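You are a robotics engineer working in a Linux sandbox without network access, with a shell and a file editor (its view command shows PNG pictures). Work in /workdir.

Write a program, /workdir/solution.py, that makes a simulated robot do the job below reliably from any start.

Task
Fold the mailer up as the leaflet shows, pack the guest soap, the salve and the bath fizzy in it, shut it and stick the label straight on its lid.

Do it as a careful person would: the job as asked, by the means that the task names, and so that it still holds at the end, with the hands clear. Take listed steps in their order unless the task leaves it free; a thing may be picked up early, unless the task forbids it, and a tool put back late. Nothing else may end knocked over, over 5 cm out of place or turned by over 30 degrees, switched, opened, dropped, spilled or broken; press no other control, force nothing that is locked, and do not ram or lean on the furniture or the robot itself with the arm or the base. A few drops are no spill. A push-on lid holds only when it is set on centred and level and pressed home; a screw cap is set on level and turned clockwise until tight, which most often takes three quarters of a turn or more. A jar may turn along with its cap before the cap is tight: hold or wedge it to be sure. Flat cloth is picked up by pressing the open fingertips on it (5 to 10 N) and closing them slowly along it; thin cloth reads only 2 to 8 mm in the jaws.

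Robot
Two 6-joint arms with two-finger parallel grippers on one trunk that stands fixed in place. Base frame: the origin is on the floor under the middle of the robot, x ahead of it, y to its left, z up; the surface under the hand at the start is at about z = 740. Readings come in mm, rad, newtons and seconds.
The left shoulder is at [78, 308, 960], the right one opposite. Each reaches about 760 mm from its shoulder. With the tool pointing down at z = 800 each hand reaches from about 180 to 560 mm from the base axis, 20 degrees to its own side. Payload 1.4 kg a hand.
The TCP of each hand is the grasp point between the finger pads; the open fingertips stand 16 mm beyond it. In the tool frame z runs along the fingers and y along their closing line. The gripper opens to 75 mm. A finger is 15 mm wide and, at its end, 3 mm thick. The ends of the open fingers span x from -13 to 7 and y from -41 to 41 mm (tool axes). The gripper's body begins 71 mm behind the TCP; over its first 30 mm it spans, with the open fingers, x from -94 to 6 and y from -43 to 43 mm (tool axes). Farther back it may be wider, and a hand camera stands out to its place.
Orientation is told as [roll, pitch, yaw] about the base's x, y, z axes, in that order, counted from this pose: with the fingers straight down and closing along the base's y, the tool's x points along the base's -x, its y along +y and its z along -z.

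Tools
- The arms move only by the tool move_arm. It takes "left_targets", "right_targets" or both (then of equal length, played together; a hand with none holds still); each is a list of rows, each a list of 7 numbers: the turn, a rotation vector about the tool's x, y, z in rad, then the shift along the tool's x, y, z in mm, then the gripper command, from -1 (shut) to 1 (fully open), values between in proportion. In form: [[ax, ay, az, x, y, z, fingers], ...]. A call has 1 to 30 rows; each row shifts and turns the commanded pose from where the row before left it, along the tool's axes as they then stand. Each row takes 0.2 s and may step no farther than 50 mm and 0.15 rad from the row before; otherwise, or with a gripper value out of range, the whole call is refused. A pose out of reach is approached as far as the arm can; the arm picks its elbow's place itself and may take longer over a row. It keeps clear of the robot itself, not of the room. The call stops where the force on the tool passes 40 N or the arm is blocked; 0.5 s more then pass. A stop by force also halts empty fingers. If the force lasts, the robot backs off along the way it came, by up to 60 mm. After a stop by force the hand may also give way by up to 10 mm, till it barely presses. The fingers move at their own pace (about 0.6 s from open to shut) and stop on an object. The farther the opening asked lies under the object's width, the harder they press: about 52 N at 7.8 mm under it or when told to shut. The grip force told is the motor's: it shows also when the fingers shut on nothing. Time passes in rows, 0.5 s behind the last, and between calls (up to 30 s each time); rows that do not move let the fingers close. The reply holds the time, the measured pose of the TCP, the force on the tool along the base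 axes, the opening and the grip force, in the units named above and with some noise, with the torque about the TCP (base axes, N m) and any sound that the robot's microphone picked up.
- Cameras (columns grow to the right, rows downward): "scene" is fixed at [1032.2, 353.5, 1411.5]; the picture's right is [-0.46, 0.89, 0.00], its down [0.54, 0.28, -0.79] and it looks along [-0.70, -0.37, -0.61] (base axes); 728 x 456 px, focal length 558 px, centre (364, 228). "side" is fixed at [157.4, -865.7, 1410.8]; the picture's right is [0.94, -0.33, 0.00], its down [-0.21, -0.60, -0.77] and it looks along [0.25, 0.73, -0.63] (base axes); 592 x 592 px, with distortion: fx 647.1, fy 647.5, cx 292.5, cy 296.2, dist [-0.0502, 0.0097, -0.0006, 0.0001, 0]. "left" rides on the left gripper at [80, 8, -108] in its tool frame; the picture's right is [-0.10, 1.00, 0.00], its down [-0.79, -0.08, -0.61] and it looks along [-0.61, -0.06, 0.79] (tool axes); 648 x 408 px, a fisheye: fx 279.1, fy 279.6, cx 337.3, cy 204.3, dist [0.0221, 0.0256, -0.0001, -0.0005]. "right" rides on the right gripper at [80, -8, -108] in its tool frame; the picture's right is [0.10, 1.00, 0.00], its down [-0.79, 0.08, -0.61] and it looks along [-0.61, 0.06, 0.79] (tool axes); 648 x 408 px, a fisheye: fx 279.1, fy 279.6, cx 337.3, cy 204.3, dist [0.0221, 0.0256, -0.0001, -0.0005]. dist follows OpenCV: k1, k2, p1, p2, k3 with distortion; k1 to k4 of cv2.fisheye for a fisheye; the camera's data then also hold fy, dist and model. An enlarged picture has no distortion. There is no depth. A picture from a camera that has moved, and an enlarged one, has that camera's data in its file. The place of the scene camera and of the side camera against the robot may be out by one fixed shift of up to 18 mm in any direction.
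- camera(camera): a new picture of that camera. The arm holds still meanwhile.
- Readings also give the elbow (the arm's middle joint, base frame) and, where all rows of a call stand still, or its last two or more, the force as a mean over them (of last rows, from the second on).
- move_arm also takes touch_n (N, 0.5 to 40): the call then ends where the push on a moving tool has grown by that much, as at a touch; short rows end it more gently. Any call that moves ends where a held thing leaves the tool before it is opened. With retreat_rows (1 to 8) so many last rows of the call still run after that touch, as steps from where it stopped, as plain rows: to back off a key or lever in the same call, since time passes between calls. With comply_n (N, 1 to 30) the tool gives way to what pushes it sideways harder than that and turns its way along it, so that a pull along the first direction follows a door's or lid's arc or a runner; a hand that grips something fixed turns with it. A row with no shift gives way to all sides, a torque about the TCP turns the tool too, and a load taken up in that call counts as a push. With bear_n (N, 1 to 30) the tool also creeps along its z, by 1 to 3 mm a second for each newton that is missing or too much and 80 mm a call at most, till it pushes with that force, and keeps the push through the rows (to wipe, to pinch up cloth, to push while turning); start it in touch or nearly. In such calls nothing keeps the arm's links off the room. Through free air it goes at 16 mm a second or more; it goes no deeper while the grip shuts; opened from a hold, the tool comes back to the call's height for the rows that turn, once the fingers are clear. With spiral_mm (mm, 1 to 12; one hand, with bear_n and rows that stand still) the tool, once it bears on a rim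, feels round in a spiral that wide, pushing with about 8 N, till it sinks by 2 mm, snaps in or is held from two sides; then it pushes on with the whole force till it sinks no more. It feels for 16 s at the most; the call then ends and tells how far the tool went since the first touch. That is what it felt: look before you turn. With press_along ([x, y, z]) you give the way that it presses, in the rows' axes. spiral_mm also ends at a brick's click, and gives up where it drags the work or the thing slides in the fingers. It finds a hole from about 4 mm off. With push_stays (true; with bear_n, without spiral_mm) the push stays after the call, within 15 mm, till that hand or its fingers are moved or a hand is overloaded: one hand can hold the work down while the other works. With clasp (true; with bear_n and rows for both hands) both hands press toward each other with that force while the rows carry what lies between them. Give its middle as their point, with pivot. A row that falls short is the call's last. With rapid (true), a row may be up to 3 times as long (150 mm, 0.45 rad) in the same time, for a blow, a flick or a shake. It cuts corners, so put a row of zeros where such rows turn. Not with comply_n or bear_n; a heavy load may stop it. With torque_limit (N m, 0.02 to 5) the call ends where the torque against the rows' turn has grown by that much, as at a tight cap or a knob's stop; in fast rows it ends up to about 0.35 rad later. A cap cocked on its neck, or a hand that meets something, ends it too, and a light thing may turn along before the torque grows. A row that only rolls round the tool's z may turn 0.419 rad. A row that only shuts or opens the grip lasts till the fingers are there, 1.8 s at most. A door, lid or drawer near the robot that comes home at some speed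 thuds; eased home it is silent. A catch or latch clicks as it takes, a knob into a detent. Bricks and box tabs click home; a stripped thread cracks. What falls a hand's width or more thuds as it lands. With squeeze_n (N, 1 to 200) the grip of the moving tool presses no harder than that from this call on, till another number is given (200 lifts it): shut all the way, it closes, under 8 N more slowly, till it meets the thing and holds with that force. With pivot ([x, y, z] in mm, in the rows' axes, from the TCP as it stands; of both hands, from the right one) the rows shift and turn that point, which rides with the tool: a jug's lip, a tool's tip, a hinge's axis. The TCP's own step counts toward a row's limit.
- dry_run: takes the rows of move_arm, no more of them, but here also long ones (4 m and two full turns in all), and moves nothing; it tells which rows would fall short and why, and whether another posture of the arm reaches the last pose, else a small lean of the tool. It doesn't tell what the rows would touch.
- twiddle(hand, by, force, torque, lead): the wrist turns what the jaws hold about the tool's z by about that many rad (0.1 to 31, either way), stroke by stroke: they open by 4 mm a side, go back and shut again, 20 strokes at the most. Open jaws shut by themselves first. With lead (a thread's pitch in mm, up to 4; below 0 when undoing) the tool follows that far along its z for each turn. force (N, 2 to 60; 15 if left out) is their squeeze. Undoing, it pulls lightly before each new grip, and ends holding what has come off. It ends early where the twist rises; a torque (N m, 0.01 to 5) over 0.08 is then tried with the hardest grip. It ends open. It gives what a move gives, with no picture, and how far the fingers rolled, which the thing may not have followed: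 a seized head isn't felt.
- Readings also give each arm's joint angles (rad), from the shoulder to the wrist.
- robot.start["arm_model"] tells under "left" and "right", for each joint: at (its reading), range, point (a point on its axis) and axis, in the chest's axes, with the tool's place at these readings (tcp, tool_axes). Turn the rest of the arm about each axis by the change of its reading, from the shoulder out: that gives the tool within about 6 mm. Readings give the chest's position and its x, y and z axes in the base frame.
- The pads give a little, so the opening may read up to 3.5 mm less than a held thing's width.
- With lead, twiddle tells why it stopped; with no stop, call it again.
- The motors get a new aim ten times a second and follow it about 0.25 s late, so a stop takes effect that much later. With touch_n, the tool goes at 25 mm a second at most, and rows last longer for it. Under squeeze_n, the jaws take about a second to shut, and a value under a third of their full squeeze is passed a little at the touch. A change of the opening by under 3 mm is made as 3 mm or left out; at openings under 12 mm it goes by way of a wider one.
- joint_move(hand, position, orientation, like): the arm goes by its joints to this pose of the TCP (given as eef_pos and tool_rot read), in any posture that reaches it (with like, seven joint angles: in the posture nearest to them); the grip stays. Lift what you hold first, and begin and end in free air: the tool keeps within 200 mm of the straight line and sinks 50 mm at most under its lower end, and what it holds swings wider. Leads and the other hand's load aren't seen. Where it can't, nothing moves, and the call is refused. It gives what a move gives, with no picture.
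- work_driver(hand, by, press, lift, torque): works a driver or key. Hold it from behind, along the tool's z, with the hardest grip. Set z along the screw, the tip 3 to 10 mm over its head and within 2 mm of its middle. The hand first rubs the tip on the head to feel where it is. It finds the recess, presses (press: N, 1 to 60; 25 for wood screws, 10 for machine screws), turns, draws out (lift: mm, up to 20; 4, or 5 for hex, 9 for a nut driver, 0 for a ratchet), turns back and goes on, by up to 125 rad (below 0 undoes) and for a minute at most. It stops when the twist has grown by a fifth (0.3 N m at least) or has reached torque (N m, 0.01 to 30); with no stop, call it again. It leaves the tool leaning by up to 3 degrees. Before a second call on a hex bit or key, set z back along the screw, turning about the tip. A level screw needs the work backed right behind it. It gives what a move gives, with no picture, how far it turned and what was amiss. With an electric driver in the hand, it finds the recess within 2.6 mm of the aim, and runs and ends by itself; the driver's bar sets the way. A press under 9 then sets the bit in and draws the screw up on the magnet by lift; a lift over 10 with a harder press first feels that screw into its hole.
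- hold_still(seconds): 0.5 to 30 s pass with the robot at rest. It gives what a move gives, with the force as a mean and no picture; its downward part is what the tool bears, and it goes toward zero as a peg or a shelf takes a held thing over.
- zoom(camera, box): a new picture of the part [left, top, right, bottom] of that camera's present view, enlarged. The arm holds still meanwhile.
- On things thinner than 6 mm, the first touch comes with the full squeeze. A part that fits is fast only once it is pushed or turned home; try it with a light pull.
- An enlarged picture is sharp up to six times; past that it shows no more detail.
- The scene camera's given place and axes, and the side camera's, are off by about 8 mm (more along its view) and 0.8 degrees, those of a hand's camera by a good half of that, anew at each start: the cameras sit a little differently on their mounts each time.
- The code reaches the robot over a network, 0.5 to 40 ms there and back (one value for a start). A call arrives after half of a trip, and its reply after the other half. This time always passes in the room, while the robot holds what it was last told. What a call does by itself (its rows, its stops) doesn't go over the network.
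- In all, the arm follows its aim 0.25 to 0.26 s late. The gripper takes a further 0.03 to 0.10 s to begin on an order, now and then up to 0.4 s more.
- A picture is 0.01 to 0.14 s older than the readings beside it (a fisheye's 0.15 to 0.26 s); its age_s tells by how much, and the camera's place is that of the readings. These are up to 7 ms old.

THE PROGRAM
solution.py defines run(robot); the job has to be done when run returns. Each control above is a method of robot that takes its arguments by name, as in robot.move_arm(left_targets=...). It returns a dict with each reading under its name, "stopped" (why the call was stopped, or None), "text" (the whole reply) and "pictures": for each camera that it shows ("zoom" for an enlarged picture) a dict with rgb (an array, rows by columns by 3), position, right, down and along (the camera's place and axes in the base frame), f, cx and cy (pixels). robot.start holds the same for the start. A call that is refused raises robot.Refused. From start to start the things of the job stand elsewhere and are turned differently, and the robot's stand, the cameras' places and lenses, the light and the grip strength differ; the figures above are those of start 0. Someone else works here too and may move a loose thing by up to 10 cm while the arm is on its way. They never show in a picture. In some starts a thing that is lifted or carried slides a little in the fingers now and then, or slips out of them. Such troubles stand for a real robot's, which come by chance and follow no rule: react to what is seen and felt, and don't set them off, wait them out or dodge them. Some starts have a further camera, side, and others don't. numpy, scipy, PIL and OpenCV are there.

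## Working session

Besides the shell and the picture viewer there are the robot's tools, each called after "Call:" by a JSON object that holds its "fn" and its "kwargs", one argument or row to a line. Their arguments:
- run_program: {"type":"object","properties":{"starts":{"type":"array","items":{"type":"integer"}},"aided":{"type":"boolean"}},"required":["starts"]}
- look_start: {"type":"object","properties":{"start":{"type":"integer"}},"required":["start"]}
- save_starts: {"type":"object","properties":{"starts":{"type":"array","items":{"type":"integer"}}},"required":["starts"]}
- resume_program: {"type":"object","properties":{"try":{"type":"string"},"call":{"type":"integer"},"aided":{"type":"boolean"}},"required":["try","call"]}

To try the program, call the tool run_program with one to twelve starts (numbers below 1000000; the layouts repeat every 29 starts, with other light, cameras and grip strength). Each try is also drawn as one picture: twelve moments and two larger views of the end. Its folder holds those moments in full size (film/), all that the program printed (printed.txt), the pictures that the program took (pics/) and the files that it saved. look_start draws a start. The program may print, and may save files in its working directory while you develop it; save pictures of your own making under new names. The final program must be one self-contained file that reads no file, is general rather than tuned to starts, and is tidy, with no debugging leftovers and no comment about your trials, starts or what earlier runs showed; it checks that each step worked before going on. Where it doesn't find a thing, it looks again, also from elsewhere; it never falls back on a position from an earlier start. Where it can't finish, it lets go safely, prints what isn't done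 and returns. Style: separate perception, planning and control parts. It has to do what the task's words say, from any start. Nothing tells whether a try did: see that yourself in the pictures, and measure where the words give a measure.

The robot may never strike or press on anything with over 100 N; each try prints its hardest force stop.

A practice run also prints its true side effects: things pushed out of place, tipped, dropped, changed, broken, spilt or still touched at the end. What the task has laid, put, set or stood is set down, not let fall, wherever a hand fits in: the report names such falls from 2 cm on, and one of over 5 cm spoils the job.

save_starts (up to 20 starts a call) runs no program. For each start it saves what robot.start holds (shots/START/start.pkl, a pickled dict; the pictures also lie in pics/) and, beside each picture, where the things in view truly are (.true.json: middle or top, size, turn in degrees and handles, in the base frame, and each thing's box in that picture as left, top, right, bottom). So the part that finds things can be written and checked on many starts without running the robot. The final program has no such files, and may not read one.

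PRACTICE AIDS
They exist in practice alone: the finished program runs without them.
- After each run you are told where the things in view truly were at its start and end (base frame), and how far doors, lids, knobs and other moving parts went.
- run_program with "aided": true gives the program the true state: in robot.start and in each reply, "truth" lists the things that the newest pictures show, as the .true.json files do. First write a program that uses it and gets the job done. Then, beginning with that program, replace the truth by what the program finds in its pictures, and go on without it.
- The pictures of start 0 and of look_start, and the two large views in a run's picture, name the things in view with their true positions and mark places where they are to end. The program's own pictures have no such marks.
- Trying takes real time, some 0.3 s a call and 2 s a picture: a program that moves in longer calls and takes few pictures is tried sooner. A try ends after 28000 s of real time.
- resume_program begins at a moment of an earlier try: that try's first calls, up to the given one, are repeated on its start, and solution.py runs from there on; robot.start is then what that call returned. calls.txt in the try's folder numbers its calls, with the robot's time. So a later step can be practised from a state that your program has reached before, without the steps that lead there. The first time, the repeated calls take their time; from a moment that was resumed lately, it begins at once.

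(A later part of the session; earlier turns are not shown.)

```bash
cd /workdir && ./lg.sh 104 66 | cut -c1-200 | head -44
```

```text
    plan_place walls 269,-90,-83 (-54) -> 359,-92,-88 (12) 2.8s
    plan_heave ['0,50,4', '78,40,4', '44,33,4', '19,45,4']
#139 take_flap R(115,169,1) F(9,-3,10) g40.6 
#140 take_flap R(103,170,30) F(5,-6,1) g40.4 | rf=36 
#141 held L(-34,164,-1) F(-6,-2,18) g0.0 R(103,170,31) F(6,-4,2) g40.4 
#142 take_flap R(100,176,17) F(3,6,3) g2.1 | rf=50 | off 2,1,0
#147 heave R(106,71,118) F(2,2,3) g2.1 | rf=41 back=69 lid=6 | off 3,-2,-1 z2 tilt1
#148 held L(-14,-25,1) F(-1,-1,12) g0.0 R(105,71,117) F(2,2,2) g2.1 | off 2,-2,-1 z2 tilt1
#149 heave R(104,134,90) F(-3,-5,1) g2.0 | rf=34 back=43 lid=1 
#152 carry R(104,134,90) F(-2,-3,1) g2.0 
#153 carry R(103,132,91) F(-2,-5,1) g2.0 | back=41 | off -1,-4,0 z2 tilt1
    plan_heave ['44,50,4', '86,32,4', '49,33,4', '24,45,4']
#156 heave R(105,55,116) F(1,2,3) g2.0 | back=80 lid=4 | off -1,-5,0
#157 held L(-16,-26,0) F(3,2,14) g0.0 R(105,55,116) F(1,1,2) g2.0 | off -1,-5,0
#158 heave R(103,123,95) F(-2,-8,-1) g2.0 | back=47 lid=1 | off -1,-5,0
#162 catch_wall R(100,159,74) F(0,-9,1) g2.0 | rf=43 lid=-2 back=39 | off 2,4,0 z19 tilt13
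#167   observe catch_wall left 360,-91,-88 moved -1,1,0 pitch=13(13) roll=-2 back=39(39) ERR -2.9,-2.9,-0.4 
#168 catch_wall L(-69,-81,22) F(-3,-2,2) g43.9 | back=37 | off 3,2,0 z15 tilt10
#169 catch_wall L(-71,-72,39) F(6,4,-1) g3.6 R(101,129,96) F(1,4,-1) g2.1 | rf=31 front=61 lid=7 back=42 | off -4,-3,-1 z3 tilt1
    plan_second_heave ((56, 24, 42), (116, -7, 42), (84, -13, 42))
#171 set_walls R(105,118,103) F(1,3,1) g0.0 | rf=27 lo=2 lid=0 | off -11,6,5 z8 tilt4
#173 let_go R(134,169,123) F(3,11,0) g40.0 | back=40 | off -11,6,5 z8 tilt4
#174 leave_front_wall L(-75,-98,72) F(3,2,-2) g43.8 | front=33 lo=1 | off -14,14,5
#179   observe raise_walls left 372,-75,-82 moved -15,13,6 front=33(33) back=38(38)  
#186 raise_walls R(97,139,87) F(1,6,0) g2.1 | rf=56 lid=2 back=36 | off 1,-5,1 z4 tilt3
#188 carry R(97,139,87) F(2,6,0) g2.1 | off 1,-5,1 z4 tilt3
#189 carry R(95,139,87) F(1,5,-1) g2.1 | off -4,-7,1 z3 tilt2
    plan_heave ['38,50,4', '86,32,4', '49,33,4', '24,45,4']
#192 heave R(103,53,119) F(0,1,5) g2.1 | rf=35 back=81 | off -3,-7,1
#193 held L(-15,-26,0) F(-2,-2,14) g0.0 R(103,53,119) F(1,2,2) g2.1 | off -3,-7,1
#194 heave R(102,123,98) F(-2,-6,0) g2.1 | back=47 lid=0 | off -3,-7,1
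#198 catch_wall R(100,159,73) F(-2,-10,1) g2.1 | rf=44 back=40 | off 0,1,1 z20 tilt15
#203   observe catch_wall left 357,-90,-86 moved -2,-3,2 pitch=15(15) roll=-1 back=39(40) ERR -2.4,-3.1,0.4 
   !![204] left hand out of reach, approached as far as the arm can: row 5 (row 5: the arm would meet the robot's body; short by 5.0 mm and 0.0 rad)
   !![206] left hand out of reach, approached as far as the arm can: row 2 (row 2: the arm would meet the robot's body; short by 9.0 mm and 0.0 rad)
   !![208] left hand out of reach, approached as far as the arm can: row 1 (row 1: the arm would meet the robot's body; short by 8.0 mm and 0.0 rad)
   !![210] left hand out of reach, approached as far as the arm can: row 1 (row 1: the arm would meet the robot's body; short by 10.0 mm and 0.0 rad)
#212 catch_wall L(-68,-79,21) F(-4,-2,2) g42.9 | front=31 lid=-4 back=32 | off 3,2,0 z7 tilt5
#213 catch_wall L(-67,-74,37) F(4,2,-2) g4.5 R(101,130,96) F(-1,4,-1) g2.1 | rf=35 front=61 lid=4 back=46 | off -2,-7,4 z4 tilt3
    plan_second_heave ((56, 32, 46), (116, -7, 46), (84, -13, 46))
#215 set_walls R(103,116,106) F(0,-9,-2) g0.0 | rf=30 lo=2 | off -8,-3,9 z7 tilt3
#217 let_go R(125,154,136) F(0,6,1) g40.0 | back=41 | off -8,-3,9 z7 tilt3
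#218 leave_front_wall L(-74,-99,72) F(4,1,-2) g43.8 | front=34 lo=1 lid=0 | off -11,4,7
#223   observe raise_walls left 360,-77,-79 moved -13,4,7 front=34(34) back=40(38)  
```

```bash
cd /workdir && cat > tmp/p2.py <<'E'
from vw import *
for s,p in ((8,(359,-92,-88)),(8,(362,-44,-90)),(6,(356,-45,-92)),(2,(367,-178,-98)),(12,(373,6,-90)),(1,(373,-70,-92))):
    r=true_room(s); g=on_table(*p); st=plan_second_heave(r,'right',g); print(s,p,st)
    for w in (38,44,50,56,64):
        print('  ',w,' | '.join(' '.join(f'{why(r,"right",g@holding_flap(w,f,sl).pose):>9}' for f in (5,15,24,33)) for sl in (6,24,st[0][2])))
E
timeout 550 ./py tmp/p2.py
```

```text
8 (359, -92, -88) ((56, 24, 42), (116, -7, 42), (84, -13, 42))
   38    -78J4+  -18feed0   -5feed0   15feed0 |    -72J4+    -43J4+ -21leaf11   0leaf11 |    -73J4+    -57J4+    -44J4+    -33J4+
   44    -77J4+  -15feed0   -2feed0   18feed0 |    -67J4+    -37J4+   4leaf11  28leaf11 |    -67J4+    -50J4+    -37J4+    -26J4+
   50    -65J4+  -13feed0    2feed0   21feed0 |    -62J4+   -0feed0   17feed0   36feed0 |    -60J4+    -44J4+    -10J4+  18leaf11
   56    -44J4+  -10feed0    5feed0   23feed0 |    -36J4+    3feed0   18feed0   36feed0 |    -54J4+    -10J4+     22J4+     45J4+
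   64    -30J4+   -7feed0    9feed0   27feed0 |   -9feed0    5feed0   18feed0   36feed0 |     -8J4+     26J4+     52J4+     73J4+
8 (362, -44, -90) ((56, 24, 38), (116, -7, 38), (80, -13, 38))
   38 -32leaf11   2leaf11     25J5-     45J5- |    -56J4+ -32leaf11 -15leaf11   8leaf11 |    -63J4+    -43J4+    -28J4+ -20leaf11
   44 -15leaf11      8J5-     25J5-     45J5- |    -49J4+ -14leaf11  12leaf11  37leaf11 |    -55J4+    -36J4+ -17leaf11   1leaf11
   50     -6J5-      7J5-     25J5-     45J5- |    -30J4+  11leaf11   36feed0     59J5- |    -48J4+    -11J4+  12leaf11  32leaf11
   56     -7J5-      7J5-     24J5-     45J5- |   -4feed0   18feed0   40feed0     60J5- |    -27J4+  20leaf11  42leaf11  64leaf11
   64     -7J5-      6J5-     24J5-     45J5- |    4feed0   24feed0     45J5-     61J5- |     19J4+   46feed0   64feed0     78J5-
6 (356, -45, -92) ((56, 24, 42), (116, -7, 42), (76, -13, 42))
   38 -31leaf11   6leaf11     26J5-     46J5- |    -53J4+ -38leaf11 -15leaf11   8leaf11 |    -63J4+    -45J4+    -32J4+ -31leaf11
   44 -14leaf11      8J5-     26J5-     46J5- |    -45J4+ -13leaf11  12leaf11  37leaf11 |    -55J4+    -38J4+ -26leaf11  -9leaf11
   50     -7J5-      8J5-     26J5-     47J5- | -16leaf11  12leaf11   37feed0     59J5- |    -47J4+ -15leaf11   3leaf11  21leaf11
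   56     -7J5-      8J5-     26J5-     47J5- |    3feed0   19feed0   43feed0     61J5- |    -14J4+  14leaf11  34leaf11  53leaf11
   64     -8J5-      7J5-     26J5-     48J5- |    5feed0   26feed0     46J5-     62J5- |     24J4+   54feed0     72J5-     83J5-
2 (367, -178, -98) ((56, 32, 50), (116, -7, 50), (84, -13, 50))
   38    -91J4+      3J4+     22J5-     37J5- |    -80J4+    -53J4+     -4J4+     34J4+ |    -78J4+    -66J4+    -56J4+    -47J4+
   44    -92J4+     11J5-     20J5-     34J5- |    -76J4+    -29J4+     20J4+     54J4+ |    -72J4+    -60J4+    -49J4+    -40J4+
   50    -74J4+      9J5-     17J5-     31J5- |    -72J4+     -3J4+     39J4+     55J5- |    -65J4+    -53J4+    -31J4+     -2J4+
   56    -59J4+      7J5-     14J5-     28J5- |    -39J4+     16J4+     44J5-     53J5- |    -59J4+    -20J4+      5J4+     24J4+
   64    -47J4+      4J5-      9J5-     23J5- |    -12J4+     36J5-     41J5-     51J5- |    -10J4+     15J4+     35J4+     52J4+
12 (373, 6, -90) ((56, 24, 30), (116, -7, 30), (80, -13, 30))
   38     -8J5-   10feed0   24feed0   43feed0 |    -38J4+    -14J3-   16feed0   41feed0 |    -46J4+    -18J4+    -14J3-   23reach
   44     -7J5-     13J5-   28feed0   47feed0 |    -28J4+   -3feed0   21feed0   46feed0 |    -36J4+    -14J3-   29feed0   52reach
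   50     -6J5-     13J5-   32feed0   51feed0 |   -9feed0    2feed0   26feed0   51feed0 |    -27J4+   13feed0   34feed0   58feed0
   56     -6J5-     14J5-     34J5-   55feed0 |  -13feed0    7feed0   30feed0   55feed0 |    2feed0   18feed0   38feed0   62feed0
   64     -5J5-     15J5-     36J5-  58table0 |   -7feed0   13feed0   35feed0   59feed0 |    6feed0   23feed0   43feed0   66feed0
1 (373, -70, -92) ((56, 24, 42), (116, -7, 42), (80, -13, 42))
   38    -49J4+      8J5-     24J5-     43J5- |    -61J4+    -29J4+     24J4+   53reach |    -67J4+    -50J4+    -37J4+    -26J4+
   44    -23J4+      7J5-     23J5-     42J5- |    -54J4+      4J4+     44J5-     57J5- |    -60J4+    -43J4+    -29J4+     -9J4+
   50     -4J5-      6J5-     23J5-     42J5- |    -47J4+     32J4+     44J5-     58J5- |    -52J4+    -35J4+      5J4+     30J4+
   56     -5J5-      5J5-     22J5-     42J5- |     -6J4+     33J5-     44J5-     58J5- |    -45J4+      5J4+     34J4+     55J4+
   64     -6J5-      4J5-     21J5-     41J5- |     25J4+     33J5-     44J5-     59J5- |      7J4+     40J4+     65J4+     82J5-
```

```bash
cd /workdir && cat > tmp/e.py <<'E'
from rep import *
rep('src/60_job.py','''        self.go("right", [self.last["right"].but(opening=14), holding_flap(*start, 14)] + 2 * [holding_flap(*start)])
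''','''        self.go("right", 2 * [self.last["right"].but(opening=36)] + regrip_flap(start))
''')
rep('src/45_folds.py','def retake_flap(','''def regrip_flap(hold):
    """The hand turns wide open, or its lower finger would bear the lid and drag it along."""
    return [holding_flap(*hold, opening).but((-opening / 3, 0, 0)) for opening in (51, 51, 34, 17, 0, 0)]


def retake_flap(''')
E
PYTHONPATH=. python tmp/e.py; python build.py exp/e61.py runs/100_start66/ck_raise_walls.pkl
```

```text
resume at call 130
```

Call:
{"fn": "resume_program", "kwargs": {
  "try": "100_start66",
  "call": 130,
  "aided": true
}}

```text
start 66: the program ran to its end; ended at 308 s after 57 calls; force stops 0; side effects: none; picture: runs/105_start66/film.png
truly, at the start (base frame, mm): mailer middle [267.0, -109.0, 741.0], turned -61.0 degrees; guest soap middle [313.0, 368.0, 757.0], turned 83.0 degrees; mailer inside top [270.0, -107.0, 743.0], turned -61.0 degrees; salve middle [376.0, 323.0, 756.0], turned 75.0 degrees; bath fizzy middle [434.0, 380.0, 756.0], turned -100.0 degrees; label middle [429.0, -409.0, 815.0], turned -63.0 degrees; gift order tray middle [367.0, 358.0, 747.0], turned 80.0 degrees; mailer front wall middle [192.0, -150.0, 741.0], turned to 0.0 degrees (shut 90.0, open 0.0); mailer back wall middle [342.0, -68.0, 741.0], turned to -0.0 degrees (shut 90.0, open 0.0); mailer left outer wall middle [206.0, 2.0, 741.0], turned to -0.0 degrees (shut 90.0, open 0.0); mailer left lid wing middle [364.0, 67.0, 741.0], turned to 0.0 degrees (shut 90.0, open 0.0); mailer left front ear middle [136.0, -45.0, 741.0], turned to -0.0 degrees (shut 90.0, open 0.0); mailer left back ear middle [283.0, 36.0, 741.0], turned to 0.0 degrees (shut 90.0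, open 0.0); mailer left wall top middle [190.0, 31.0, 741.0], turned to 0.0 degrees (shut 90.0, open 0.0); mailer right outer wall middle [328.0, -221.0, 741.0], turned to -0.0 degrees (shut 90.0, open 0.0); mailer left inner wall middle [175.0, 59.0, 741.0], turned to 0.0 degrees (shut 90.0, open 0.0)
truly, at the end (base frame, mm): mailer middle [365.0, -69.0, 741.0], turned -77.0 degrees; guest soap middle [313.0, 368.0, 757.0], turned 83.0 degrees; mailer inside top [369.0, -68.0, 743.0], turned -77.0 degrees; salve middle [376.0, 323.0, 756.0], turned 75.0 degrees; bath fizzy middle [434.0, 380.0, 756.0], turned -100.0 degrees; label middle [429.0, -409.0, 815.0], turned -63.0 degrees; mailer left front ear middle [265.0, 31.0, 762.0], turned to 0.5 degrees (shut 90.0, open 0.0); mailer front wall middle [291.0, -86.0, 763.0], turned to 48.1 degrees (shut 90.0, open 0.0); mailer right lid wing middle [495.0, -150.0, 843.0], turned to 7.2 degrees (shut 90.0, open 0.0); mailer left outer wall middle [336.0, 55.0, 742.0], turned to 0.7 degrees (shut 90.0, open 0.0); mailer right back ear middle [460.0, -170.0, 766.0], turned to 0.0 degrees (shut 90.0, open 0.0); mailer left wall top middle [329.0, 87.0, 742.0], turned to 1.2 degrees (shut 90.0, open 0.0); mailer right inner wall middle [408.0, -256.0, 742.0], turned to 0.0 degrees (shut 90.0, open 0.0); mailer right wall top middle [401.0, -225.0, 742.0], turned to -0.1 degrees (shut 90.0, open 0.0); mailer right outer wall middle [393.0, -194.0, 742.0], turned to 0.1 degrees (shut 90.0, open 0.0); mailer left inner wall middle [322.0, 117.0, 744.0], turned to 0.5 degrees (shut 90.0, open 0.0)
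truly, parts that move: mailer front wall turns from 90 (shut) to 0 (open) degrees: 0 at the start, 0 to 85.7 on the way, 48.1 at the end; mailer back wall turns from 90 (shut) to 0 (open) degrees: -0 at the start, -0 to 79.6 on the way, 62.6 at the end; mailer left outer wall turns from 90 (shut) to 0 (open) degrees: -0 at the start, -0 to 3.2 on the way, 0.7 at the end; mailer left lid wing turns from 90 (shut) to 0 (open) degrees: 0 at the start, 0 to 0.1 on the way, 0.1 at the end; mailer left front ear turns from 90 (shut) to 0 (open) degrees: -0 at the start, -0 to 1.5 on the way, 0.5 at the end; mailer left back ear turns from 90 (shut) to 0 (open) degrees: 0 at the start, 0 to 0.3 on the way, 0.3 at the end; mailer left wall top turns from 90 (shut) to 0 (open) degrees: 0 at the start, -0.1 to 2.9 on the way, 1.2 at the end; mailer right outer wall turns from 90 (shut) to 0 (open) degrees: -0 at the start, -0 to 0.5 on the way, 0.1 at the end
```

```bash
cd /workdir && ./lg.sh 105 66 | cut -c1-200 | sed -n 15,60p
```

```text
#158 heave R(103,123,96) F(-2,-8,-1) g2.0 | back=48 lid=0 | off 0,-5,0
#162 catch_wall R(100,159,74) F(-1,-9,0) g2.0 | rf=43 lid=-2 back=39 | off 2,3,0 z19 tilt13
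#167   observe catch_wall left 360,-91,-88 moved -1,0,0 pitch=13(13) roll=-2 back=39(39) ERR -2.4,-2.1,-0.4 
#168 catch_wall L(-69,-81,22) F(-6,-3,2) g43.9 | back=37 | off 2,2,0 z15 tilt10
#169 catch_wall L(-70,-75,37) F(5,2,-1) g7.7 R(102,131,96) F(2,5,-1) g2.0 | rf=32 front=54 lid=4 back=44 | off -4,0,-1 z3 tilt1
    plan_second_heave ((56, 24, 42), (116, -7, 42), (84, -13, 42))
#171 set_walls R(101,118,104) F(-2,-4,0) g2.0 | rf=27 front=49 lo=3 lt=2 lid=3 | off -6,8,4 z11 tilt5
#173 set_walls R(108,20,113) F(5,7,1) g2.2 | rf=8 front=44 | off -7,7,3 z20 tilt8
#174 held L(-71,-78,38) F(1,-4,6) g8.5 R(108,20,112) F(4,7,0) g2.2 | off -7,7,3 z19 tilt8
#175 set_walls R(109,82,115) F(-2,-7,1) g2.1 | rf=-5 front=49 | off -6,5,3 z13 tilt6
#176 held L(-70,-76,38) F(0,-1,4) g7.5 R(109,83,115) F(-1,-6,0) g2.0 | rf=-8 | off -6,5,3 z13 tilt6
#177 set_walls R(140,74,149) F(-3,-5,-2) g50.4 | rf=7 | off -6,5,3 z13 tilt5
#178 set_walls L(-66,-43,41) F(-5,-6,3) g7.5 | front=86 lo=1 back=63 | off -11,22,10 z1 tilt1
#179 held L(-65,-42,41) F(-4,-4,2) g7.5 R(140,74,149) F(-2,-6,0) g50.4 | off -11,22,10 z1 tilt1
#180 set_walls L(-68,-75,40) F(5,1,3) g2.3 | front=64 | off -16,4,10 z2 tilt1
#181 leave_front_wall L(-74,-99,72) F(3,2,-2) g44.3 | front=48 | off -16,5,10
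#186   observe raise_walls left 364,-74,-77 moved -17,4,11 front=48(48) back=62(61)  
===== fold_right_ears call 187
FINISHED
```

```bash
cd /workdir
python build.py exp/all.py; sed -n 1,200p exp/dev.py | cut -c1-220 | head -120
```

```text
import pickle, base64, zlib, io, sys, time, traceback
np.set_printoptions(suppress=True, linewidth=170, precision=1)
SHORT={'front wall':'front','back wall':'back','lid':'lid'}
def tname(n):
    n=n.replace('mailer ','')
    return SHORT.get(n,n.replace('wall top','top').replace(' wall','').replace('lid wing','flap').replace('lid ','').replace('tuck flap','tuck'))
def abbr(n): return ''.join(w[0] for w in n.split()) if ' ' in n else n
def say(*a):
    with open('log.txt','a') as f: f.write(" ".join(str(x) for x in a).replace("np.float64","")+'\n')
def fmt(v,d=0): return ','.join(f'{x:.{d}f}' for x in v)
class Counter:
    def __init__(s,robot,n=0): s._r=robot; s.n=n; s.start=robot.start; s.Refused=robot.Refused; s.truth=robot.start.get('truth',[])
    def __getattr__(s,k):
        f=getattr(s._r,k)
        def g(**kw):
            if s.n>1300: raise RuntimeError('too many calls')
            try: r=f(**kw)
            except s.Refused as e: say('   !! refused',k,e); raise
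            s.n+=1
            if 'truth' in r: s.truth=r['truth']
            extra=[l for l in r['text'].split('\n') if not l.startswith(('left_','right_','clock','chest','left joints','right joints','taken','stops so far','hardest press')) and 'times;' not in l]
            if extra and k in('move_arm','hold_still','joint_move'): say('   !![%d]'%s.n,' | '.join(extra)[:200])
            return r
        return g
def tangles(job): return {tname(t['name']):t['now'] for t in job.rig.robot.truth if 'now' in t}
def tbox(job):
    for t in job.rig.robot.truth:
        if t['name']=='mailer': return np.array([*t['centre'],t['yaw'],t['tilt']])
def where():
    f=sys._getframe(2); out=[]
    while f and len(out)<2:
        if f.f_code.co_name in Job.__dict__ or f.f_code.co_name in('carry','pinned','let_go'): out.append(f.f_code.co_name)
        f=f.f_back
    return out[0] if out else ''
def status(job,tag,hands=HANDS):
    r=job.rig; b=tbox(job); G=job.__dict__.get('gauge'); A=tangles(job); old=job.__dict__.setdefault('told',{})
    ch={k:v for k,v in A.items() if abs(v-old.get(k,0))>1.5}; old.update(ch)
    say(f'#{r.robot.n} t{r.readings["clock"]:.0f} {tag}',*[f"{h[0].upper()}({fmt(apply(inverse(job.box),r.tip(h)[:3,3]))}) F({fmt(r.force(h)@job.box[:3,:3])}) g{r.gap(h)}" for h in hands],'|',' '.join(f'{abbr(k)}={v:.0f}
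        '' if b is None or G is None else f'| off {fmt(place_of(inverse(job.box)@G@on_table(b[0],b[1],b[3])))} z{b[2]-741:.0f} tilt{b[4]:.0f}')
NP=[0]
def peek(job,tag,at=(0,20,60),rad=190,cams=None):
    ims=[]
    for c in cams or job.rig.fixed:
        v=_look(job.rig,c,None if c in HANDS else apply(job.box,np.array(at)+rad*np.r_[np.eye(3),-np.eye(3)]*[1,1,.6]))
        ims.append(cv2.resize(v.rgb,(int(v.size[0]*400/v.size[1]),400),interpolation=cv2.INTER_AREA))
    NP[0]+=1; cv2.imwrite(f'p{NP[0]:02d}_{tag}.png',np.clip(np.hstack(ims)[:,:,::-1],0,255).astype(np.uint8))
class Pk(pickle.Pickler):
    def persistent_id(s,o): return o.__name__ if isinstance(o,type) and globals().get(o.__name__) is o else None
class Up(pickle.Unpickler):
    def persistent_load(s,n): return globals()[n]
def checkpoint(job,name):
    job.rig.wait(); r=job.rig; rb=r.robot; r.robot=None
    for v in r.lenses.values(): v.rgb=None; v.__dict__.pop('colours',None)
    f=io.BytesIO(); Pk(f).dump(job); r.robot=rb
    pickle.dump(dict(n=rb.n,blob=f.getvalue(),name=name),open(f'ck_{name}.pkl','wb')); say('=====',name,'call',rb.n)
JOB=[None]
def begin(robot):
    if not STATE: job,name=Job(Counter(robot)),'survey'
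    else:
        st=pickle.loads(zlib.decompress(base64.b64decode(STATE))); name=st['name']
        job=Up(io.BytesIO(st['blob'])).load(); job.rig.robot=Counter(robot,st['n'])
    JOB[0]=job; job.next=name; return job
def est(job,h):
    rig=job.rig; q=joint_angles(h,rig.read(h)); t,P,D=arm_chain(q); tau=(joint_angles(h,rig.command[h])-q)*JOINT_STIFFNESS
    W=1/(np.radians([.2,.25,.2,.35,.25,.4])*JOINT_STIFFNESS)
    return ((np.linalg.lstsq(np.cross(D,t[:3,3]-P)/1000*W[:,None],tau*W,rcond=None)[0]*(1,SIDE[h],1))@job.box[:3,:3]).round()
_look=Rig.look; OBS=[0,None]
def look(rig,c,points=None):
    v=_look(rig,c,points); job=JOB[0]; d=dict(v.__dict__); d['rgb']=None
    d.update(cam=c,tag=where(),obs=OBS[1],n=rig.robot.n,gain=rig.gains[c],truth=rig.robot.truth,tips={h:(rig.tip(h),rig.gap(h)) for h in HANDS},box=job.box,angles=dict(job.angles),gauge=job.__dict__.get('gauge'))
    d['rgb']=cv2.imencode('.jpg',np.clip(np.round(v.rgb/rig.gains[c]),0,255).astype(np.uint8),[cv2.IMWRITE_JPEG_QUALITY,96,cv2.IMWRITE_JPEG_SAMPLING_FACTOR,cv2.IMWRITE_JPEG_SAMPLING_FACTOR_444])[1]
    with open('views.pkl','ab') as f: pickle.dump(d,f)
    v.truth=rig.robot.truth; return v
Rig.look=look
_go=Worker.go_both
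def go_both(job,strokes,speed=50,**o):
    r=_go(job,strokes,speed,**o); status(job,where(),list(strokes)); return r
Worker.go_both=go_both
_wait=Rig.wait
def wait(rig,seconds=0.5):
    _wait(rig,seconds)
    if seconds>2: status(JOB[0],'held')
Rig.wait=wait
def true_state(job,views):
    T={t['name']:t for v in views for t in v.truth}; m=T.get('mailer')
    if m is None: return None,{}
    P={tname(n):t for n,t in T.items() if 'now' in t}; A={n:t['now'] for n,t in P.items()}|{'pitch':m['tilt']}; B=on_table(*m['centre'][:2],m['yaw'])
    for w in('front','back'):
        ears=[n for n in P if n.endswith(w+' ear') or w=='back' and 'flap' in n]
        if w not in P and ears:
            def err(a):
                fr=panel_frames(job.angles|A|{w:a}); return sum(np.linalg.norm(apply(B@fr[n],[*(PANELS[n].outline.min(0)+PANELS[n].outline.max(0))/2,1.5])-P[n]['centre'])**2 for n in ears)
            A[w]=float(min(np.arange(0,140),key=err))
    return job.gauge@B,A
_observe=Worker.observe; _views=Worker.mailer_views; SEEN=[None]
def mailer_views(job,*a): SEEN[0]=_views(job,*a); return SEEN[0]
Worker.mailer_views=mailer_views
def observe(job,hand=None,*names):
    OBS[1]=(job.rig.robot.n,hand,names); was=job.box; t=time.process_time(); tip=job.rig.tip(hand or 'left')
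    _observe(job,hand,*names)
    OBS[1]=None; B,A=true_state(job,SEEN[0].values()) if 'gauge' in job.__dict__ else (None,{})
    e=np.zeros(3) if B is None else place_of(inverse(B)@job.box); dt=(job.rig.tip(hand or 'left')-tip)[:3,3]@job.box[:3,:3]
    say(f'#{job.rig.robot.n}   observe',where(),hand,fmt(place_of(job.box)),'moved',fmt(place_of(inverse(was)@job.box)),' '.join(f'{abbr(n)}={job.angles.get(n,0):.0f}'+(f'({A[n]:.0f})' if n in A else '') for n in names),
        'ERR '+fmt(e,1) if abs(e).max()>2.2 else '','trim '+fmt(dt) if abs(dt).max()>2.5 else '',f'{time.process_time()-t:.1f}s')
Worker.observe=observe
def spy(name,show):
    f=globals()[name]
    def g(*a,**k):
        t=time.process_time(); r=f(*a,**k); say('   ',name,show(r,*a),f'{time.process_time()-t:.1f}s'); return r
    globals()[name]=g
spy('plan_place',lambda r,room,box,stage,*l:f'{stage} {fmt(place_of(box))} ({room_for(room,stage,box).min():.0f}) -> {fmt(place_of(r))} ({room_for(room,stage,r).min():.0f})')
spy('plan_heave',lambda r,*a:[fmt(x) for x in r]); spy('plan_second_heave',lambda r,*a:r); spy('plan_label',lambda r,*a:r); spy('calibrate',lambda r,m,s,*a:(len(s),fmt(place_of(r))))
spy('find_goods',lambda r,*a:{k:fmt(place_of(v)) for k,v in r.items()}); spy('find_label',lambda r,*a:{k:fmt(place_of(v)) for k,v in r.items()}); spy('find_leaflet',lambda r,*a:fmt(place_of(r)))
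_held=Worker.held_off
def held_off(job,hand,d): r=_held(job,hand,d); say('    held_off',round(r,1)); return r
Worker.held_off=held_off
_fit=fit_thing
def fit_thing(views,name,guess,*a):
```

Call:
{"fn": "run_program", "kwargs": {
  "starts": [65,75,76,77,87,88,89,90,91,93,95,100],
  "aided": true
}}

```text
start 65: the program ran to its end; ended at 894 s after 590 calls; force stops 1, the hardest at 40 N; side effects: none; picture: runs/106_start65/film.png
truly, at the start (base frame, mm): mailer middle [421.0, -43.0, 741.0], turned -95.0 degrees; guest soap middle [693.0, 312.0, 757.0], turned -30.0 degrees; mailer inside top [425.0, -43.0, 743.0], turned -95.0 degrees; salve middle [627.0, 271.0, 756.0], turned -38.0 degrees; bath fizzy middle [657.0, 195.0, 756.0], turned 147.0 degrees; label middle [602.0, -473.0, 815.0], turned -65.0 degrees; body lotion bottle middle [299.0, 616.0, 842.0], turned 0.0 degrees; body lotion bottle middle [182.0, 611.0, 842.0], turned 1.0 degrees; mailer right front ear middle [328.0, -155.0, 741.0], turned to -0.0 degrees (shut 90.0, open 0.0); body wash bottle middle [299.0, 617.0, 1155.0], turned 3.0 degrees; body wash bottle middle [183.0, 619.0, 1155.0], turned 0.0 degrees; body lotion bottle middle [360.0, 656.0, 842.0], turned 7.0 degrees; body lotion bottle middle [417.0, 614.0, 842.0], turned 1.0 degrees; body lotion bottle middle [124.0, 656.0, 842.0], turned 5.0 degrees; mailer right outer wall middle [411.0, -170.0, 741.0], turned to -0.0 degrees (shut 90.0, open 0.0); mailer right wall top middle [408.0, -202.0, 741.0], turned to 0.0 degrees (shut 90.0, open 0.0)
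truly, at the end (base frame, mm): mailer middle [389.0, 8.0, 741.0], turned -92.0 degrees; label middle [386.0, -16.0, 799.0], turned -91.0 degrees; mailer left wall top middle [392.0, 103.0, 800.0], turned to 82.2 degrees (shut 90.0, open 0.0); mailer right wall top middle [386.0, -87.0, 800.0], turned to 80.4 degrees (shut 90.0, open 0.0); mailer left front ear middle [360.0, 104.0, 770.0], turned to 89.5 degrees (shut 90.0, open 0.0); mailer left outer wall middle [392.0, 106.0, 771.0], turned to 89.6 degrees (shut 90.0, open 0.0); mailer right front ear middle [354.0, -86.0, 770.0], turned to 89.5 degrees (shut 90.0, open 0.0); mailer left inner wall middle [391.0, 99.0, 772.0], turned to 97.0 degrees (shut 90.0, open 0.0); mailer left lid wing middle [392.0, 95.0, 776.0], turned to 90.2 degrees (shut 90.0, open 0.0); mailer right outer wall middle [385.0, -91.0, 771.0], turned to 89.6 degrees (shut 90.0, open 0.0); mailer right inner wall middle [386.0, -83.0, 772.0], turned to 98.8 degrees (shut 90.0, open 0.0); mailer right lid wing middle [386.0, -79.0, 776.0], turned to 91.1 degrees (shut 90.0, open 0.0); body lotion bottle middle [299.0, 616.0, 842.0], turned 0.0 degrees; body wash bottle middle [299.0, 617.0, 1155.0], turned 3.0 degrees; body lotion bottle middle [182.0, 611.0, 842.0], turned 1.0 degrees; body lotion bottle middle [417.0, 614.0, 842.0], turned 1.0 degrees
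truly, parts that move: mailer right front ear turns from 90 (shut) to 0 (open) degrees: -0 at the start, -0 to 155.8 on the way, 89.5 at the end; mailer right outer wall turns from 90 (shut) to 0 (open) degrees: -0 at the start, -5.8 to 90.4 on the way, 89.6 at the end; mailer right wall top turns from 90 (shut) to 0 (open) degrees: 0 at the start, -1.8 to 93.9 on the way, 80.4 at the end; mailer right inner wall turns from 90 (shut) to 0 (open) degrees: 0 at the start, -1.2 to 109.4 on the way, 98.8 at the end; mailer left inner wall turns from 90 (shut) to 0 (open) degrees: 0 at the start, -0.9 to 110.3 on the way, 97 at the end; mailer left front ear turns from 90 (shut) to 0 (open) degrees: -0 at the start, -1.3 to 140.7 on the way, 89.5 at the end; mailer left wall top turns from 90 (shut) to 0 (open) degrees: 0 at the start, -1.4 to 98.9 on the way, 82.2 at the end; mailer right back ear turns from 90 (shut) to 0 (open) degrees: 0 at the start, 0 to 134.8 on the way, 89.5 at the end

start 75: the program ran to its end; ended at 656 s after 418 calls; force stops 1, the hardest at 49 N; side effects: wj gift tray is still touched; picture: runs/106_start75/film.png
truly, at the start (base frame, mm): mailer middle [214.0, -201.0, 741.0], turned -112.0 degrees; guest soap middle [220.0, 176.0, 757.0], turned 135.0 degrees; mailer inside top [217.0, -203.0, 743.0], turned -112.0 degrees; salve middle [294.0, 199.0, 756.0], turned 127.0 degrees; bath fizzy middle [284.0, 279.0, 756.0], turned -48.0 degrees; label middle [432.0, -520.0, 815.0], turned -56.0 degrees; mailer left inner wall middle [285.0, -24.0, 741.0], turned to 0.0 degrees (shut 90.0, open 0.0); mailer lid middle [371.0, -265.0, 741.0], turned to -0.0 degrees (shut 90.0, open 0.0); mailer tuck flap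 middle [445.0, -295.0, 741.0], turned to -0.0 degrees (shut 90.0, open 0.0); mailer left wall top middle [273.0, -53.0, 741.0], turned to 0.0 degrees (shut 90.0, open 0.0); mailer right lid wing middle [331.0, -366.0, 741.0], turned to 0.0 degrees (shut 90.0, open 0.0); mailer left outer wall middle [261.0, -83.0, 741.0], turned to -0.0 degrees (shut 90.0, open 0.0); mailer back wall middle [293.0, -233.0, 741.0], turned to -0.0 degrees (shut 90.0, open 0.0); mailer left front ear middle [180.0, -59.0, 741.0], turned to -0.0 degrees (shut 90.0, open 0.0); mailer right back ear middle [247.0, -344.0, 741.0], turned to 0.0 degrees (shut 90.0, open 0.0); mailer left lid wing middle [412.0, -165.0, 741.0], turned to 0.0 degrees (shut 90.0, open 0.0)
truly, at the end (base frame, mm): mailer middle [389.0, -64.0, 741.0], turned -99.0 degrees; guest soap middle [403.0, -65.0, 755.0], turned 172.0 degrees; mailer inside top [393.0, -64.0, 743.0], turned -99.0 degrees; salve middle [403.0, -15.0, 754.0], turned 164.0 degrees; bath fizzy middle [284.0, 280.0, 756.0], turned -48.0 degrees; label middle [432.0, -520.0, 815.0], turned -56.0 degrees; gift order tray middle [261.0, 213.0, 747.0], turned 132.0 degrees; mailer right lid wing middle [431.0, -179.0, 855.0], turned to 2.7 degrees (shut 90.0, open 0.0); mailer right wall top middle [375.0, -158.0, 800.0], turned to 81.2 degrees (shut 90.0, open 0.0); mailer left front ear middle [372.0, 35.0, 769.0], turned to 89.5 degrees (shut 90.0, open 0.0); mailer right front ear middle [343.0, -153.0, 769.0], turned to 89.5 degrees (shut 90.0, open 0.0); mailer right outer wall middle [374.0, -161.0, 771.0], turned to 89.6 degrees (shut 90.0, open 0.0); mailer right inner wall middle [375.0, -154.0, 772.0], turned to 98.0 degrees (shut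 90.0, open 0.0); mailer left outer wall middle [404.0, 34.0, 771.0], turned to 89.6 degrees (shut 90.0, open 0.0); mailer left wall top middle [404.0, 31.0, 800.0], turned to 80.6 degrees (shut 90.0, open 0.0); mailer right back ear middle [406.0, -162.0, 770.0], turned to 89.5 degrees (shut 90.0, open 0.0)
truly, parts that move: mailer left inner wall turns from 90 (shut) to 0 (open) degrees: 0 at the start, -1.1 to 107.9 on the way, 98.6 at the end; mailer lid turns from 90 (shut) to 0 (open) degrees: -0 at the start, -1.8 to 7.4 on the way, -1.5 at the end; mailer tuck flap turns from 90 (shut) to 0 (open) degrees: -0 at the start, -0 to 0.1 on the way, 0.1 at the end; mailer left wall top turns from 90 (shut) to 0 (open) degrees: 0 at the start, -1.7 to 98.9 on the way, 80.6 at the end; mailer right lid wing turns from 90 (shut) to 0 (open) degrees: 0 at the start, -12.4 to 56.9 on the way, 2.7 at the end; mailer left outer wall turns from 90 (shut) to 0 (open) degrees: -0 at the start, -5.7 to 90.3 on the way, 89.6 at the end; mailer back wall turns from 90 (shut) to 0 (open) degrees: -0 at the start, -0 to 89.1 on the way, 89.1 at the end; mailer left front ear turns from 90 (shut) to 0 (open) degrees: -0 at the start, -0 to 144.5 on the way, 89.5 at the end

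start 76: the program ran to its end; ended at 921 s after 602 calls; force stops 0; side effects: none; picture: runs/106_start76/film.png
truly, at the start (base frame, mm): mailer middle [493.0, -88.0, 741.0], turned -122.0 degrees; guest soap middle [539.0, 281.0, 757.0], turned 161.0 degrees; mailer inside top [496.0, -90.0, 743.0], turned -122.0 degrees; salve middle [596.0, 333.0, 756.0], turned 153.0 degrees; bath fizzy middle [553.0, 402.0, 756.0], turned -22.0 degrees; label middle [501.0, -384.0, 815.0], turned -114.0 degrees; body lotion bottle middle [299.0, 666.0, 842.0], turned 0.0 degrees; body lotion bottle middle [417.0, 664.0, 842.0], turned 1.0 degrees; body lotion bottle middle [182.0, 661.0, 842.0], turned 1.0 degrees; body lotion bottle middle [360.0, 706.0, 842.0], turned 7.0 degrees; body wash bottle middle [299.0, 667.0, 1155.0], turned 3.0 degrees; body wash bottle middle [418.0, 668.0, 1155.0], turned -3.0 degrees; body wash bottle middle [183.0, 669.0, 1155.0], turned 0.0 degrees; body wash bottle middle [359.0, 713.0, 1155.0], turned -1.0 degrees; body wash bottle middle [241.0, 713.0, 1155.0], turned 1.0 degrees; body lotion bottle middle [477.0, 706.0, 842.0], turned 4.0 degrees
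truly, at the end (base frame, mm): mailer middle [379.0, -11.0, 741.0], turned -90.0 degrees; label middle [375.0, -37.0, 799.0], turned -90.0 degrees; mailer right wall top middle [378.0, -106.0, 800.0], turned to 81.1 degrees (shut 90.0, open 0.0); mailer left wall top middle [380.0, 85.0, 800.0], turned to 80.3 degrees (shut 90.0, open 0.0); mailer right front ear middle [346.0, -105.0, 770.0], turned to 89.5 degrees (shut 90.0, open 0.0); mailer right outer wall middle [378.0, -109.0, 771.0], turned to 89.6 degrees (shut 90.0, open 0.0); mailer right inner wall middle [378.0, -102.0, 772.0], turned to 98.1 degrees (shut 90.0, open 0.0); mailer right lid wing middle [378.0, -97.0, 776.0], turned to 90.6 degrees (shut 90.0, open 0.0); mailer left front ear middle [348.0, 85.0, 770.0], turned to 89.5 degrees (shut 90.0, open 0.0); mailer left outer wall middle [380.0, 88.0, 771.0], turned to 89.6 degrees (shut 90.0, open 0.0); mailer left inner wall middle [380.0, 81.0, 772.0], turned to 98.9 degrees (shut 90.0, open 0.0); mailer left lid wing middle [380.0, 77.0, 776.0], turned to 89.0 degrees (shut 90.0, open 0.0); label feeder middle [535.0, -400.0, 777.0], turned -114.0 degrees; gift order tray middle [560.0, 332.0, 747.0], turned 158.0 degrees; mailer lid middle [379.0, -11.0, 797.0], turned to 91.1 degrees (shut 90.0, open 0.0); mailer front wall middle [322.0, -10.0, 770.0], turned to 89.1 degrees (shut 90.0, open 0.0)
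truly, parts that move: mailer right inner wall turns from 90 (shut) to 0 (open) degrees: 0 at the start, -0.8 to 108.8 on the way, 98.1 at the end; mailer right wall top turns from 90 (shut) to 0 (open) degrees: 0 at the start, -1.3 to 93.9 on the way, 81.1 at the end; mailer right outer wall turns from 90 (shut) to 0 (open) degrees: -0 at the start, -4.5 to 90.4 on the way, 89.6 at the end; mailer right front ear turns from 90 (shut) to 0 (open) degrees: -0 at the start, -0 to 155.1 on the way, 89.5 at the end; mailer right back ear turns from 90 (shut) to 0 (open) degrees: 0 at the start, 0 to 133.7 on the way, 89.5 at the end; mailer right lid wing turns from 90 (shut) to 0 (open) degrees: 0 at the start, -11.5 to 161.5 on the way, 90.6 at the end; mailer front wall turns from 90 (shut) to 0 (open) degrees: 0 at the start, 0 to 96.7 on the way, 89.1 at the end; mailer left front ear turns from 90 (shut) to 0 (open) degrees: -0 at the start, -0 to 144.1 on the way, 89.5 at the end

start 77: the program ran to its end; ended at 938 s after 604 calls; force stops 0; side effects: none; picture: runs/106_start77/film.png
truly, at the start (base frame, mm): mailer middle [291.0, -41.0, 741.0], turned -114.0 degrees; guest soap middle [469.0, 232.0, 757.0], turned 118.0 degrees; mailer inside top [295.0, -42.0, 743.0], turned -114.0 degrees; salve middle [546.0, 232.0, 756.0], turned 110.0 degrees; bath fizzy middle [560.0, 312.0, 756.0], turned -65.0 degrees; label middle [415.0, -429.0, 815.0], turned -118.0 degrees; body wash bottle middle [268.0, 618.0, 1155.0], turned -3.0 degrees; mailer back wall middle [370.0, -76.0, 741.0], turned to -0.0 degrees (shut 90.0, open 0.0); mailer right back ear middle [319.0, -184.0, 741.0], turned to 0.0 degrees (shut 90.0, open 0.0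); body lotion bottle middle [267.0, 614.0, 842.0], turned 1.0 degrees; mailer right outer wall middle [239.0, -157.0, 741.0], turned to -0.0 degrees (shut 90.0, open 0.0); mailer lid middle [446.0, -110.0, 741.0], turned to -0.0 degrees (shut 90.0, open 0.0); mailer front wall middle [214.0, -6.0, 741.0], turned to 0.0 degrees (shut 90.0, open 0.0); body wash bottle middle [385.0, 622.0, 1155.0], turned 0.0 degrees; mailer right wall top middle [226.0, -186.0, 741.0], turned to 0.0 degrees (shut 90.0, open 0.0); mailer left back ear middle [417.0, 34.0, 741.0], turned to 0.0 degrees (shut 90.0, open 0.0)
truly, at the end (base frame, mm): mailer middle [387.0, -24.0, 741.0], turned -88.0 degrees; label middle [385.0, -47.0, 799.0], turned -88.0 degrees; mailer right wall top middle [390.0, -119.0, 800.0], turned to 82.0 degrees (shut 90.0, open 0.0); label feeder middle [449.0, -447.0, 777.0], turned -118.0 degrees; mailer right outer wall middle [390.0, -122.0, 771.0], turned to 89.6 degrees (shut 90.0, open 0.0); mailer right inner wall middle [389.0, -115.0, 772.0], turned to 97.3 degrees (shut 90.0, open 0.0); mailer right lid wing middle [390.0, -111.0, 776.0], turned to 89.5 degrees (shut 90.0, open 0.0); mailer left wall top middle [383.0, 71.0, 800.0], turned to 80.7 degrees (shut 90.0, open 0.0); mailer left front ear middle [351.0, 70.0, 770.0], turned to 89.5 degrees (shut 90.0, open 0.0); mailer left outer wall middle [383.0, 75.0, 771.0], turned to 89.6 degrees (shut 90.0, open 0.0); gift order tray middle [519.0, 261.0, 747.0], turned 114.0 degrees; mailer left inner wall middle [384.0, 67.0, 772.0], turned to 98.5 degrees (shut 90.0, open 0.0); mailer left lid wing middle [384.0, 63.0, 776.0], turned to 89.0 degrees (shut 90.0, open 0.0); body lotion bottle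 middle [267.0, 614.0, 842.0], turned 1.0 degrees; mailer lid middle [387.0, -24.0, 797.0], turned to 91.1 degrees (shut 90.0, open 0.0); mailer front wall middle [330.0, -26.0, 770.0], turned to 89.1 degrees (shut 90.0, open 0.0)
truly, parts that move: mailer back wall turns from 90 (shut) to 0 (open) degrees: -0 at the start, -0 to 91.3 on the way, 91.3 at the end; mailer right back ear turns from 90 (shut) to 0 (open) degrees: 0 at the start, 0 to 134.5 on the way, 89.5 at the end; mailer right outer wall turns from 90 (shut) to 0 (open) degrees: -0 at the start, -6.6 to 90.4 on the way, 89.6 at the end; mailer lid turns from 90 (shut) to 0 (open) degrees: -0 at the start, -2 to 91.1 on the way, 91.1 at the end; mailer front wall turns from 90 (shut) to 0 (open) degrees: 0 at the start, 0 to 98.1 on the way, 89.1 at the end; mailer right wall top turns from 90 (shut) to 0 (open) degrees: 0 at the start, -2 to 99.2 on the way, 82 at the end; mailer left back ear turns from 90 (shut) to 0 (open) degrees: 0 at the start, 0 to 131.6 on the way, 89.5 at the end; mailer right inner wall turns from 90 (shut) to 0 (open) degrees: 0 at the start, -1.4 to 105.9 on the way, 97.3 at the end

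start 87: the program ran to its end; ended at 898 s after 603 calls; force stops 0; side effects: none; picture: runs/106_start87/film.png
truly, at the start (base frame, mm): mailer middle [312.0, -195.0, 741.0], turned -70.0 degrees; guest soap middle [507.0, 251.0, 757.0], turned 5.0 degrees; mailer inside top [316.0, -193.0, 743.0], turned -70.0 degrees; salve middle [477.0, 180.0, 756.0], turned -3.0 degrees; bath fizzy middle [545.0, 135.0, 756.0], turned -178.0 degrees; label middle [348.0, -520.0, 815.0], turned -123.0 degrees; body wash bottle middle [268.0, 568.0, 1155.0], turned -3.0 degrees; mailer right outer wall middle [355.0, -315.0, 741.0], turned to -0.0 degrees (shut 90.0, open 0.0); mailer right back ear middle [432.0, -279.0, 741.0], turned to 0.0 degrees (shut 90.0, open 0.0); body wash bottle middle [385.0, 572.0, 1155.0], turned 0.0 degrees; mailer right wall top middle [366.0, -345.0, 741.0], turned to 0.0 degrees (shut 90.0, open 0.0); mailer back wall middle [393.0, -166.0, 741.0], turned to -0.0 degrees (shut 90.0, open 0.0); body lotion bottle middle [267.0, 564.0, 842.0], turned 1.0 degrees; body wash bottle middle [326.0, 613.0, 1155.0], turned 7.0 degrees; body wash bottle middle [149.0, 567.0, 1155.0], turned 3.0 degrees; mailer right inner wall middle [376.0, -375.0, 741.0], turned to 0.0 degrees (shut 90.0, open 0.0)
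truly, at the end (base frame, mm): mailer middle [387.0, -30.0, 741.0], turned -90.0 degrees; label middle [384.0, -53.0, 799.0], turned -89.0 degrees; mailer right wall top middle [387.0, -125.0, 800.0], turned to 80.5 degrees (shut 90.0, open 0.0); mailer right outer wall middle [387.0, -129.0, 771.0], turned to 89.6 degrees (shut 90.0, open 0.0); mailer right inner wall middle [387.0, -121.0, 772.0], turned to 98.7 degrees (shut 90.0, open 0.0); mailer right lid wing middle [387.0, -116.0, 776.0], turned to 91.5 degrees (shut 90.0, open 0.0); body lotion bottle middle [267.0, 564.0, 842.0], turned 1.0 degrees; mailer right back ear middle [418.0, -125.0, 769.0], turned to 89.5 degrees (shut 90.0, open 0.0); body wash bottle middle [268.0, 568.0, 1155.0], turned -3.0 degrees; body lotion bottle middle [384.0, 561.0, 842.0], turned -2.0 degrees; body wash bottle middle [385.0, 572.0, 1155.0], turned 0.0 degrees; label feeder middle [380.0, -540.0, 777.0], turned -123.0 degrees; mailer left wall top middle [388.0, 65.0, 800.0], turned to 80.8 degrees (shut 90.0, open 0.0); body lotion bottle middle [327.0, 606.0, 842.0], turned 4.0 degrees; body lotion bottle middle [149.0, 566.0, 842.0], turned 0.0 degrees; body wash bottle middle [149.0, 567.0, 1155.0], turned 3.0 degrees
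truly, parts that move: mailer right outer wall turns from 90 (shut) to 0 (open) degrees: -0 at the start, -5.2 to 90.4 on the way, 89.6 at the end; mailer right back ear turns from 90 (shut) to 0 (open) degrees: 0 at the start, 0 to 135.7 on the way, 89.5 at the end; mailer right wall top turns from 90 (shut) to 0 (open) degrees: 0 at the start, -1.4 to 92.4 on the way, 80.5 at the end; mailer back wall turns from 90 (shut) to 0 (open) degrees: -0 at the start, -0 to 91.3 on the way, 91.3 at the end; mailer right inner wall turns from 90 (shut) to 0 (open) degrees: 0 at the start, -0.9 to 106.4 on the way, 98.7 at the end; mailer right front ear turns from 90 (shut) to 0 (open) degrees: -0 at the start, -0 to 155.5 on the way, 89.5 at the end; mailer front wall turns from 90 (shut) to 0 (open) degrees: 0 at the start, 0 to 96.7 on the way, 89.2 at the end; mailer left wall top turns from 90 (shut) to 0 (open) degrees: 0 at the start, -1.3 to 97.9 on the way, 80.8 at the end

start 88: the program ran to its end; ended at 899 s after 603 calls; force stops 0; side effects: none; picture: runs/106_start88/film.png
truly, at the start (base frame, mm): mailer middle [418.0, -62.0, 741.0], turned -76.0 degrees; guest soap middle [462.0, 316.0, 757.0], turned 133.0 degrees; mailer inside top [422.0, -61.0, 743.0], turned -76.0 degrees; salve middle [537.0, 336.0, 756.0], turned 125.0 degrees; bath fizzy middle [530.0, 417.0, 756.0], turned -50.0 degrees; label middle [507.0, -433.0, 815.0], turned -101.0 degrees; body lotion bottle middle [249.0, 666.0, 842.0], turned 0.0 degrees; body lotion bottle middle [367.0, 664.0, 842.0], turned 1.0 degrees; body lotion bottle middle [309.0, 706.0, 842.0], turned 7.0 degrees; body wash bottle middle [249.0, 668.0, 1155.0], turned 3.0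 degrees; mailer front wall middle [335.0, -82.0, 741.0], turned to 0.0 degrees (shut 90.0, open 0.0); body wash bottle middle [368.0, 668.0, 1155.0], turned -3.0 degrees; body lotion bottle middle [132.0, 661.0, 842.0], turned 1.0 degrees; mailer left front ear middle [308.0, 35.0, 741.0], turned to -0.0 degrees (shut 90.0, open 0.0); body lotion bottle middle [426.0, 706.0, 842.0], turned 4.0 degrees; body wash bottle middle [308.0, 713.0, 1155.0], turned -1.0 degrees
truly, at the end (base frame, mm): mailer middle [377.0, 8.0, 741.0], turned -89.0 degrees; label middle [369.0, -8.0, 799.0], turned -88.0 degrees; mailer left wall top middle [375.0, 103.0, 800.0], turned to 81.1 degrees (shut 90.0, open 0.0); mailer right wall top middle [378.0, -87.0, 800.0], turned to 81.1 degrees (shut 90.0, open 0.0); mailer left outer wall middle [375.0, 106.0, 771.0], turned to 89.6 degrees (shut 90.0, open 0.0); mailer left inner wall middle [375.0, 99.0, 772.0], turned to 98.1 degrees (shut 90.0, open 0.0); mailer left lid wing middle [375.0, 95.0, 776.0], turned to 89.0 degrees (shut 90.0, open 0.0); mailer right outer wall middle [378.0, -91.0, 771.0], turned to 89.6 degrees (shut 90.0, open 0.0); gift order tray middle [505.0, 352.0, 747.0], turned 130.0 degrees; mailer right inner wall middle [378.0, -83.0, 772.0], turned to 98.1 degrees (shut 90.0, open 0.0); mailer right lid wing middle [378.0, -79.0, 776.0], turned to 90.4 degrees (shut 90.0, open 0.0); label feeder middle [544.0, -441.0, 777.0], turned -101.0 degrees; mailer lid middle [377.0, 8.0, 797.0], turned to 91.1 degrees (shut 90.0, open 0.0); mailer front wall middle [320.0, 7.0, 770.0], turned to 89.2 degrees (shut 90.0, open 0.0); mailer tuck flap middle [323.0, 7.0, 769.0], turned to 88.4 degrees (shut 90.0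, open 0.0); mailer back wall middle [432.0, 9.0, 771.0], turned to 91.3 degrees (shut 90.0, open 0.0)
truly, parts that move: mailer front wall turns from 90 (shut) to 0 (open) degrees: 0 at the start, 0 to 97.3 on the way, 89.2 at the end; mailer left front ear turns from 90 (shut) to 0 (open) degrees: -0 at the start, -0 to 145.5 on the way, 89.5 at the end; mailer right front ear turns from 90 (shut) to 0 (open) degrees: -0 at the start, -0 to 153.9 on the way, 89.5 at the end; mailer right inner wall turns from 90 (shut) to 0 (open) degrees: 0 at the start, -0.9 to 110.3 on the way, 98.1 at the end; mailer right wall top turns from 90 (shut) to 0 (open) degrees: 0 at the start, -1.4 to 99.4 on the way, 81.1 at the end; mailer left inner wall turns from 90 (shut) to 0 (open) degrees: 0 at the start, -1.1 to 108.7 on the way, 98.1 at the end; mailer right outer wall turns from 90 (shut) to 0 (open) degrees: -0 at the start, -5 to 90.4 on the way, 89.6 at the end; mailer left wall top turns from 90 (shut) to 0 (open) degrees: 0 at the start, -1.7 to 99.3 on the way, 81.1 at the end

start 89: the program ran to its end; ended at 958 s after 637 calls; force stops 0; side effects: none; picture: runs/106_start89/film.png
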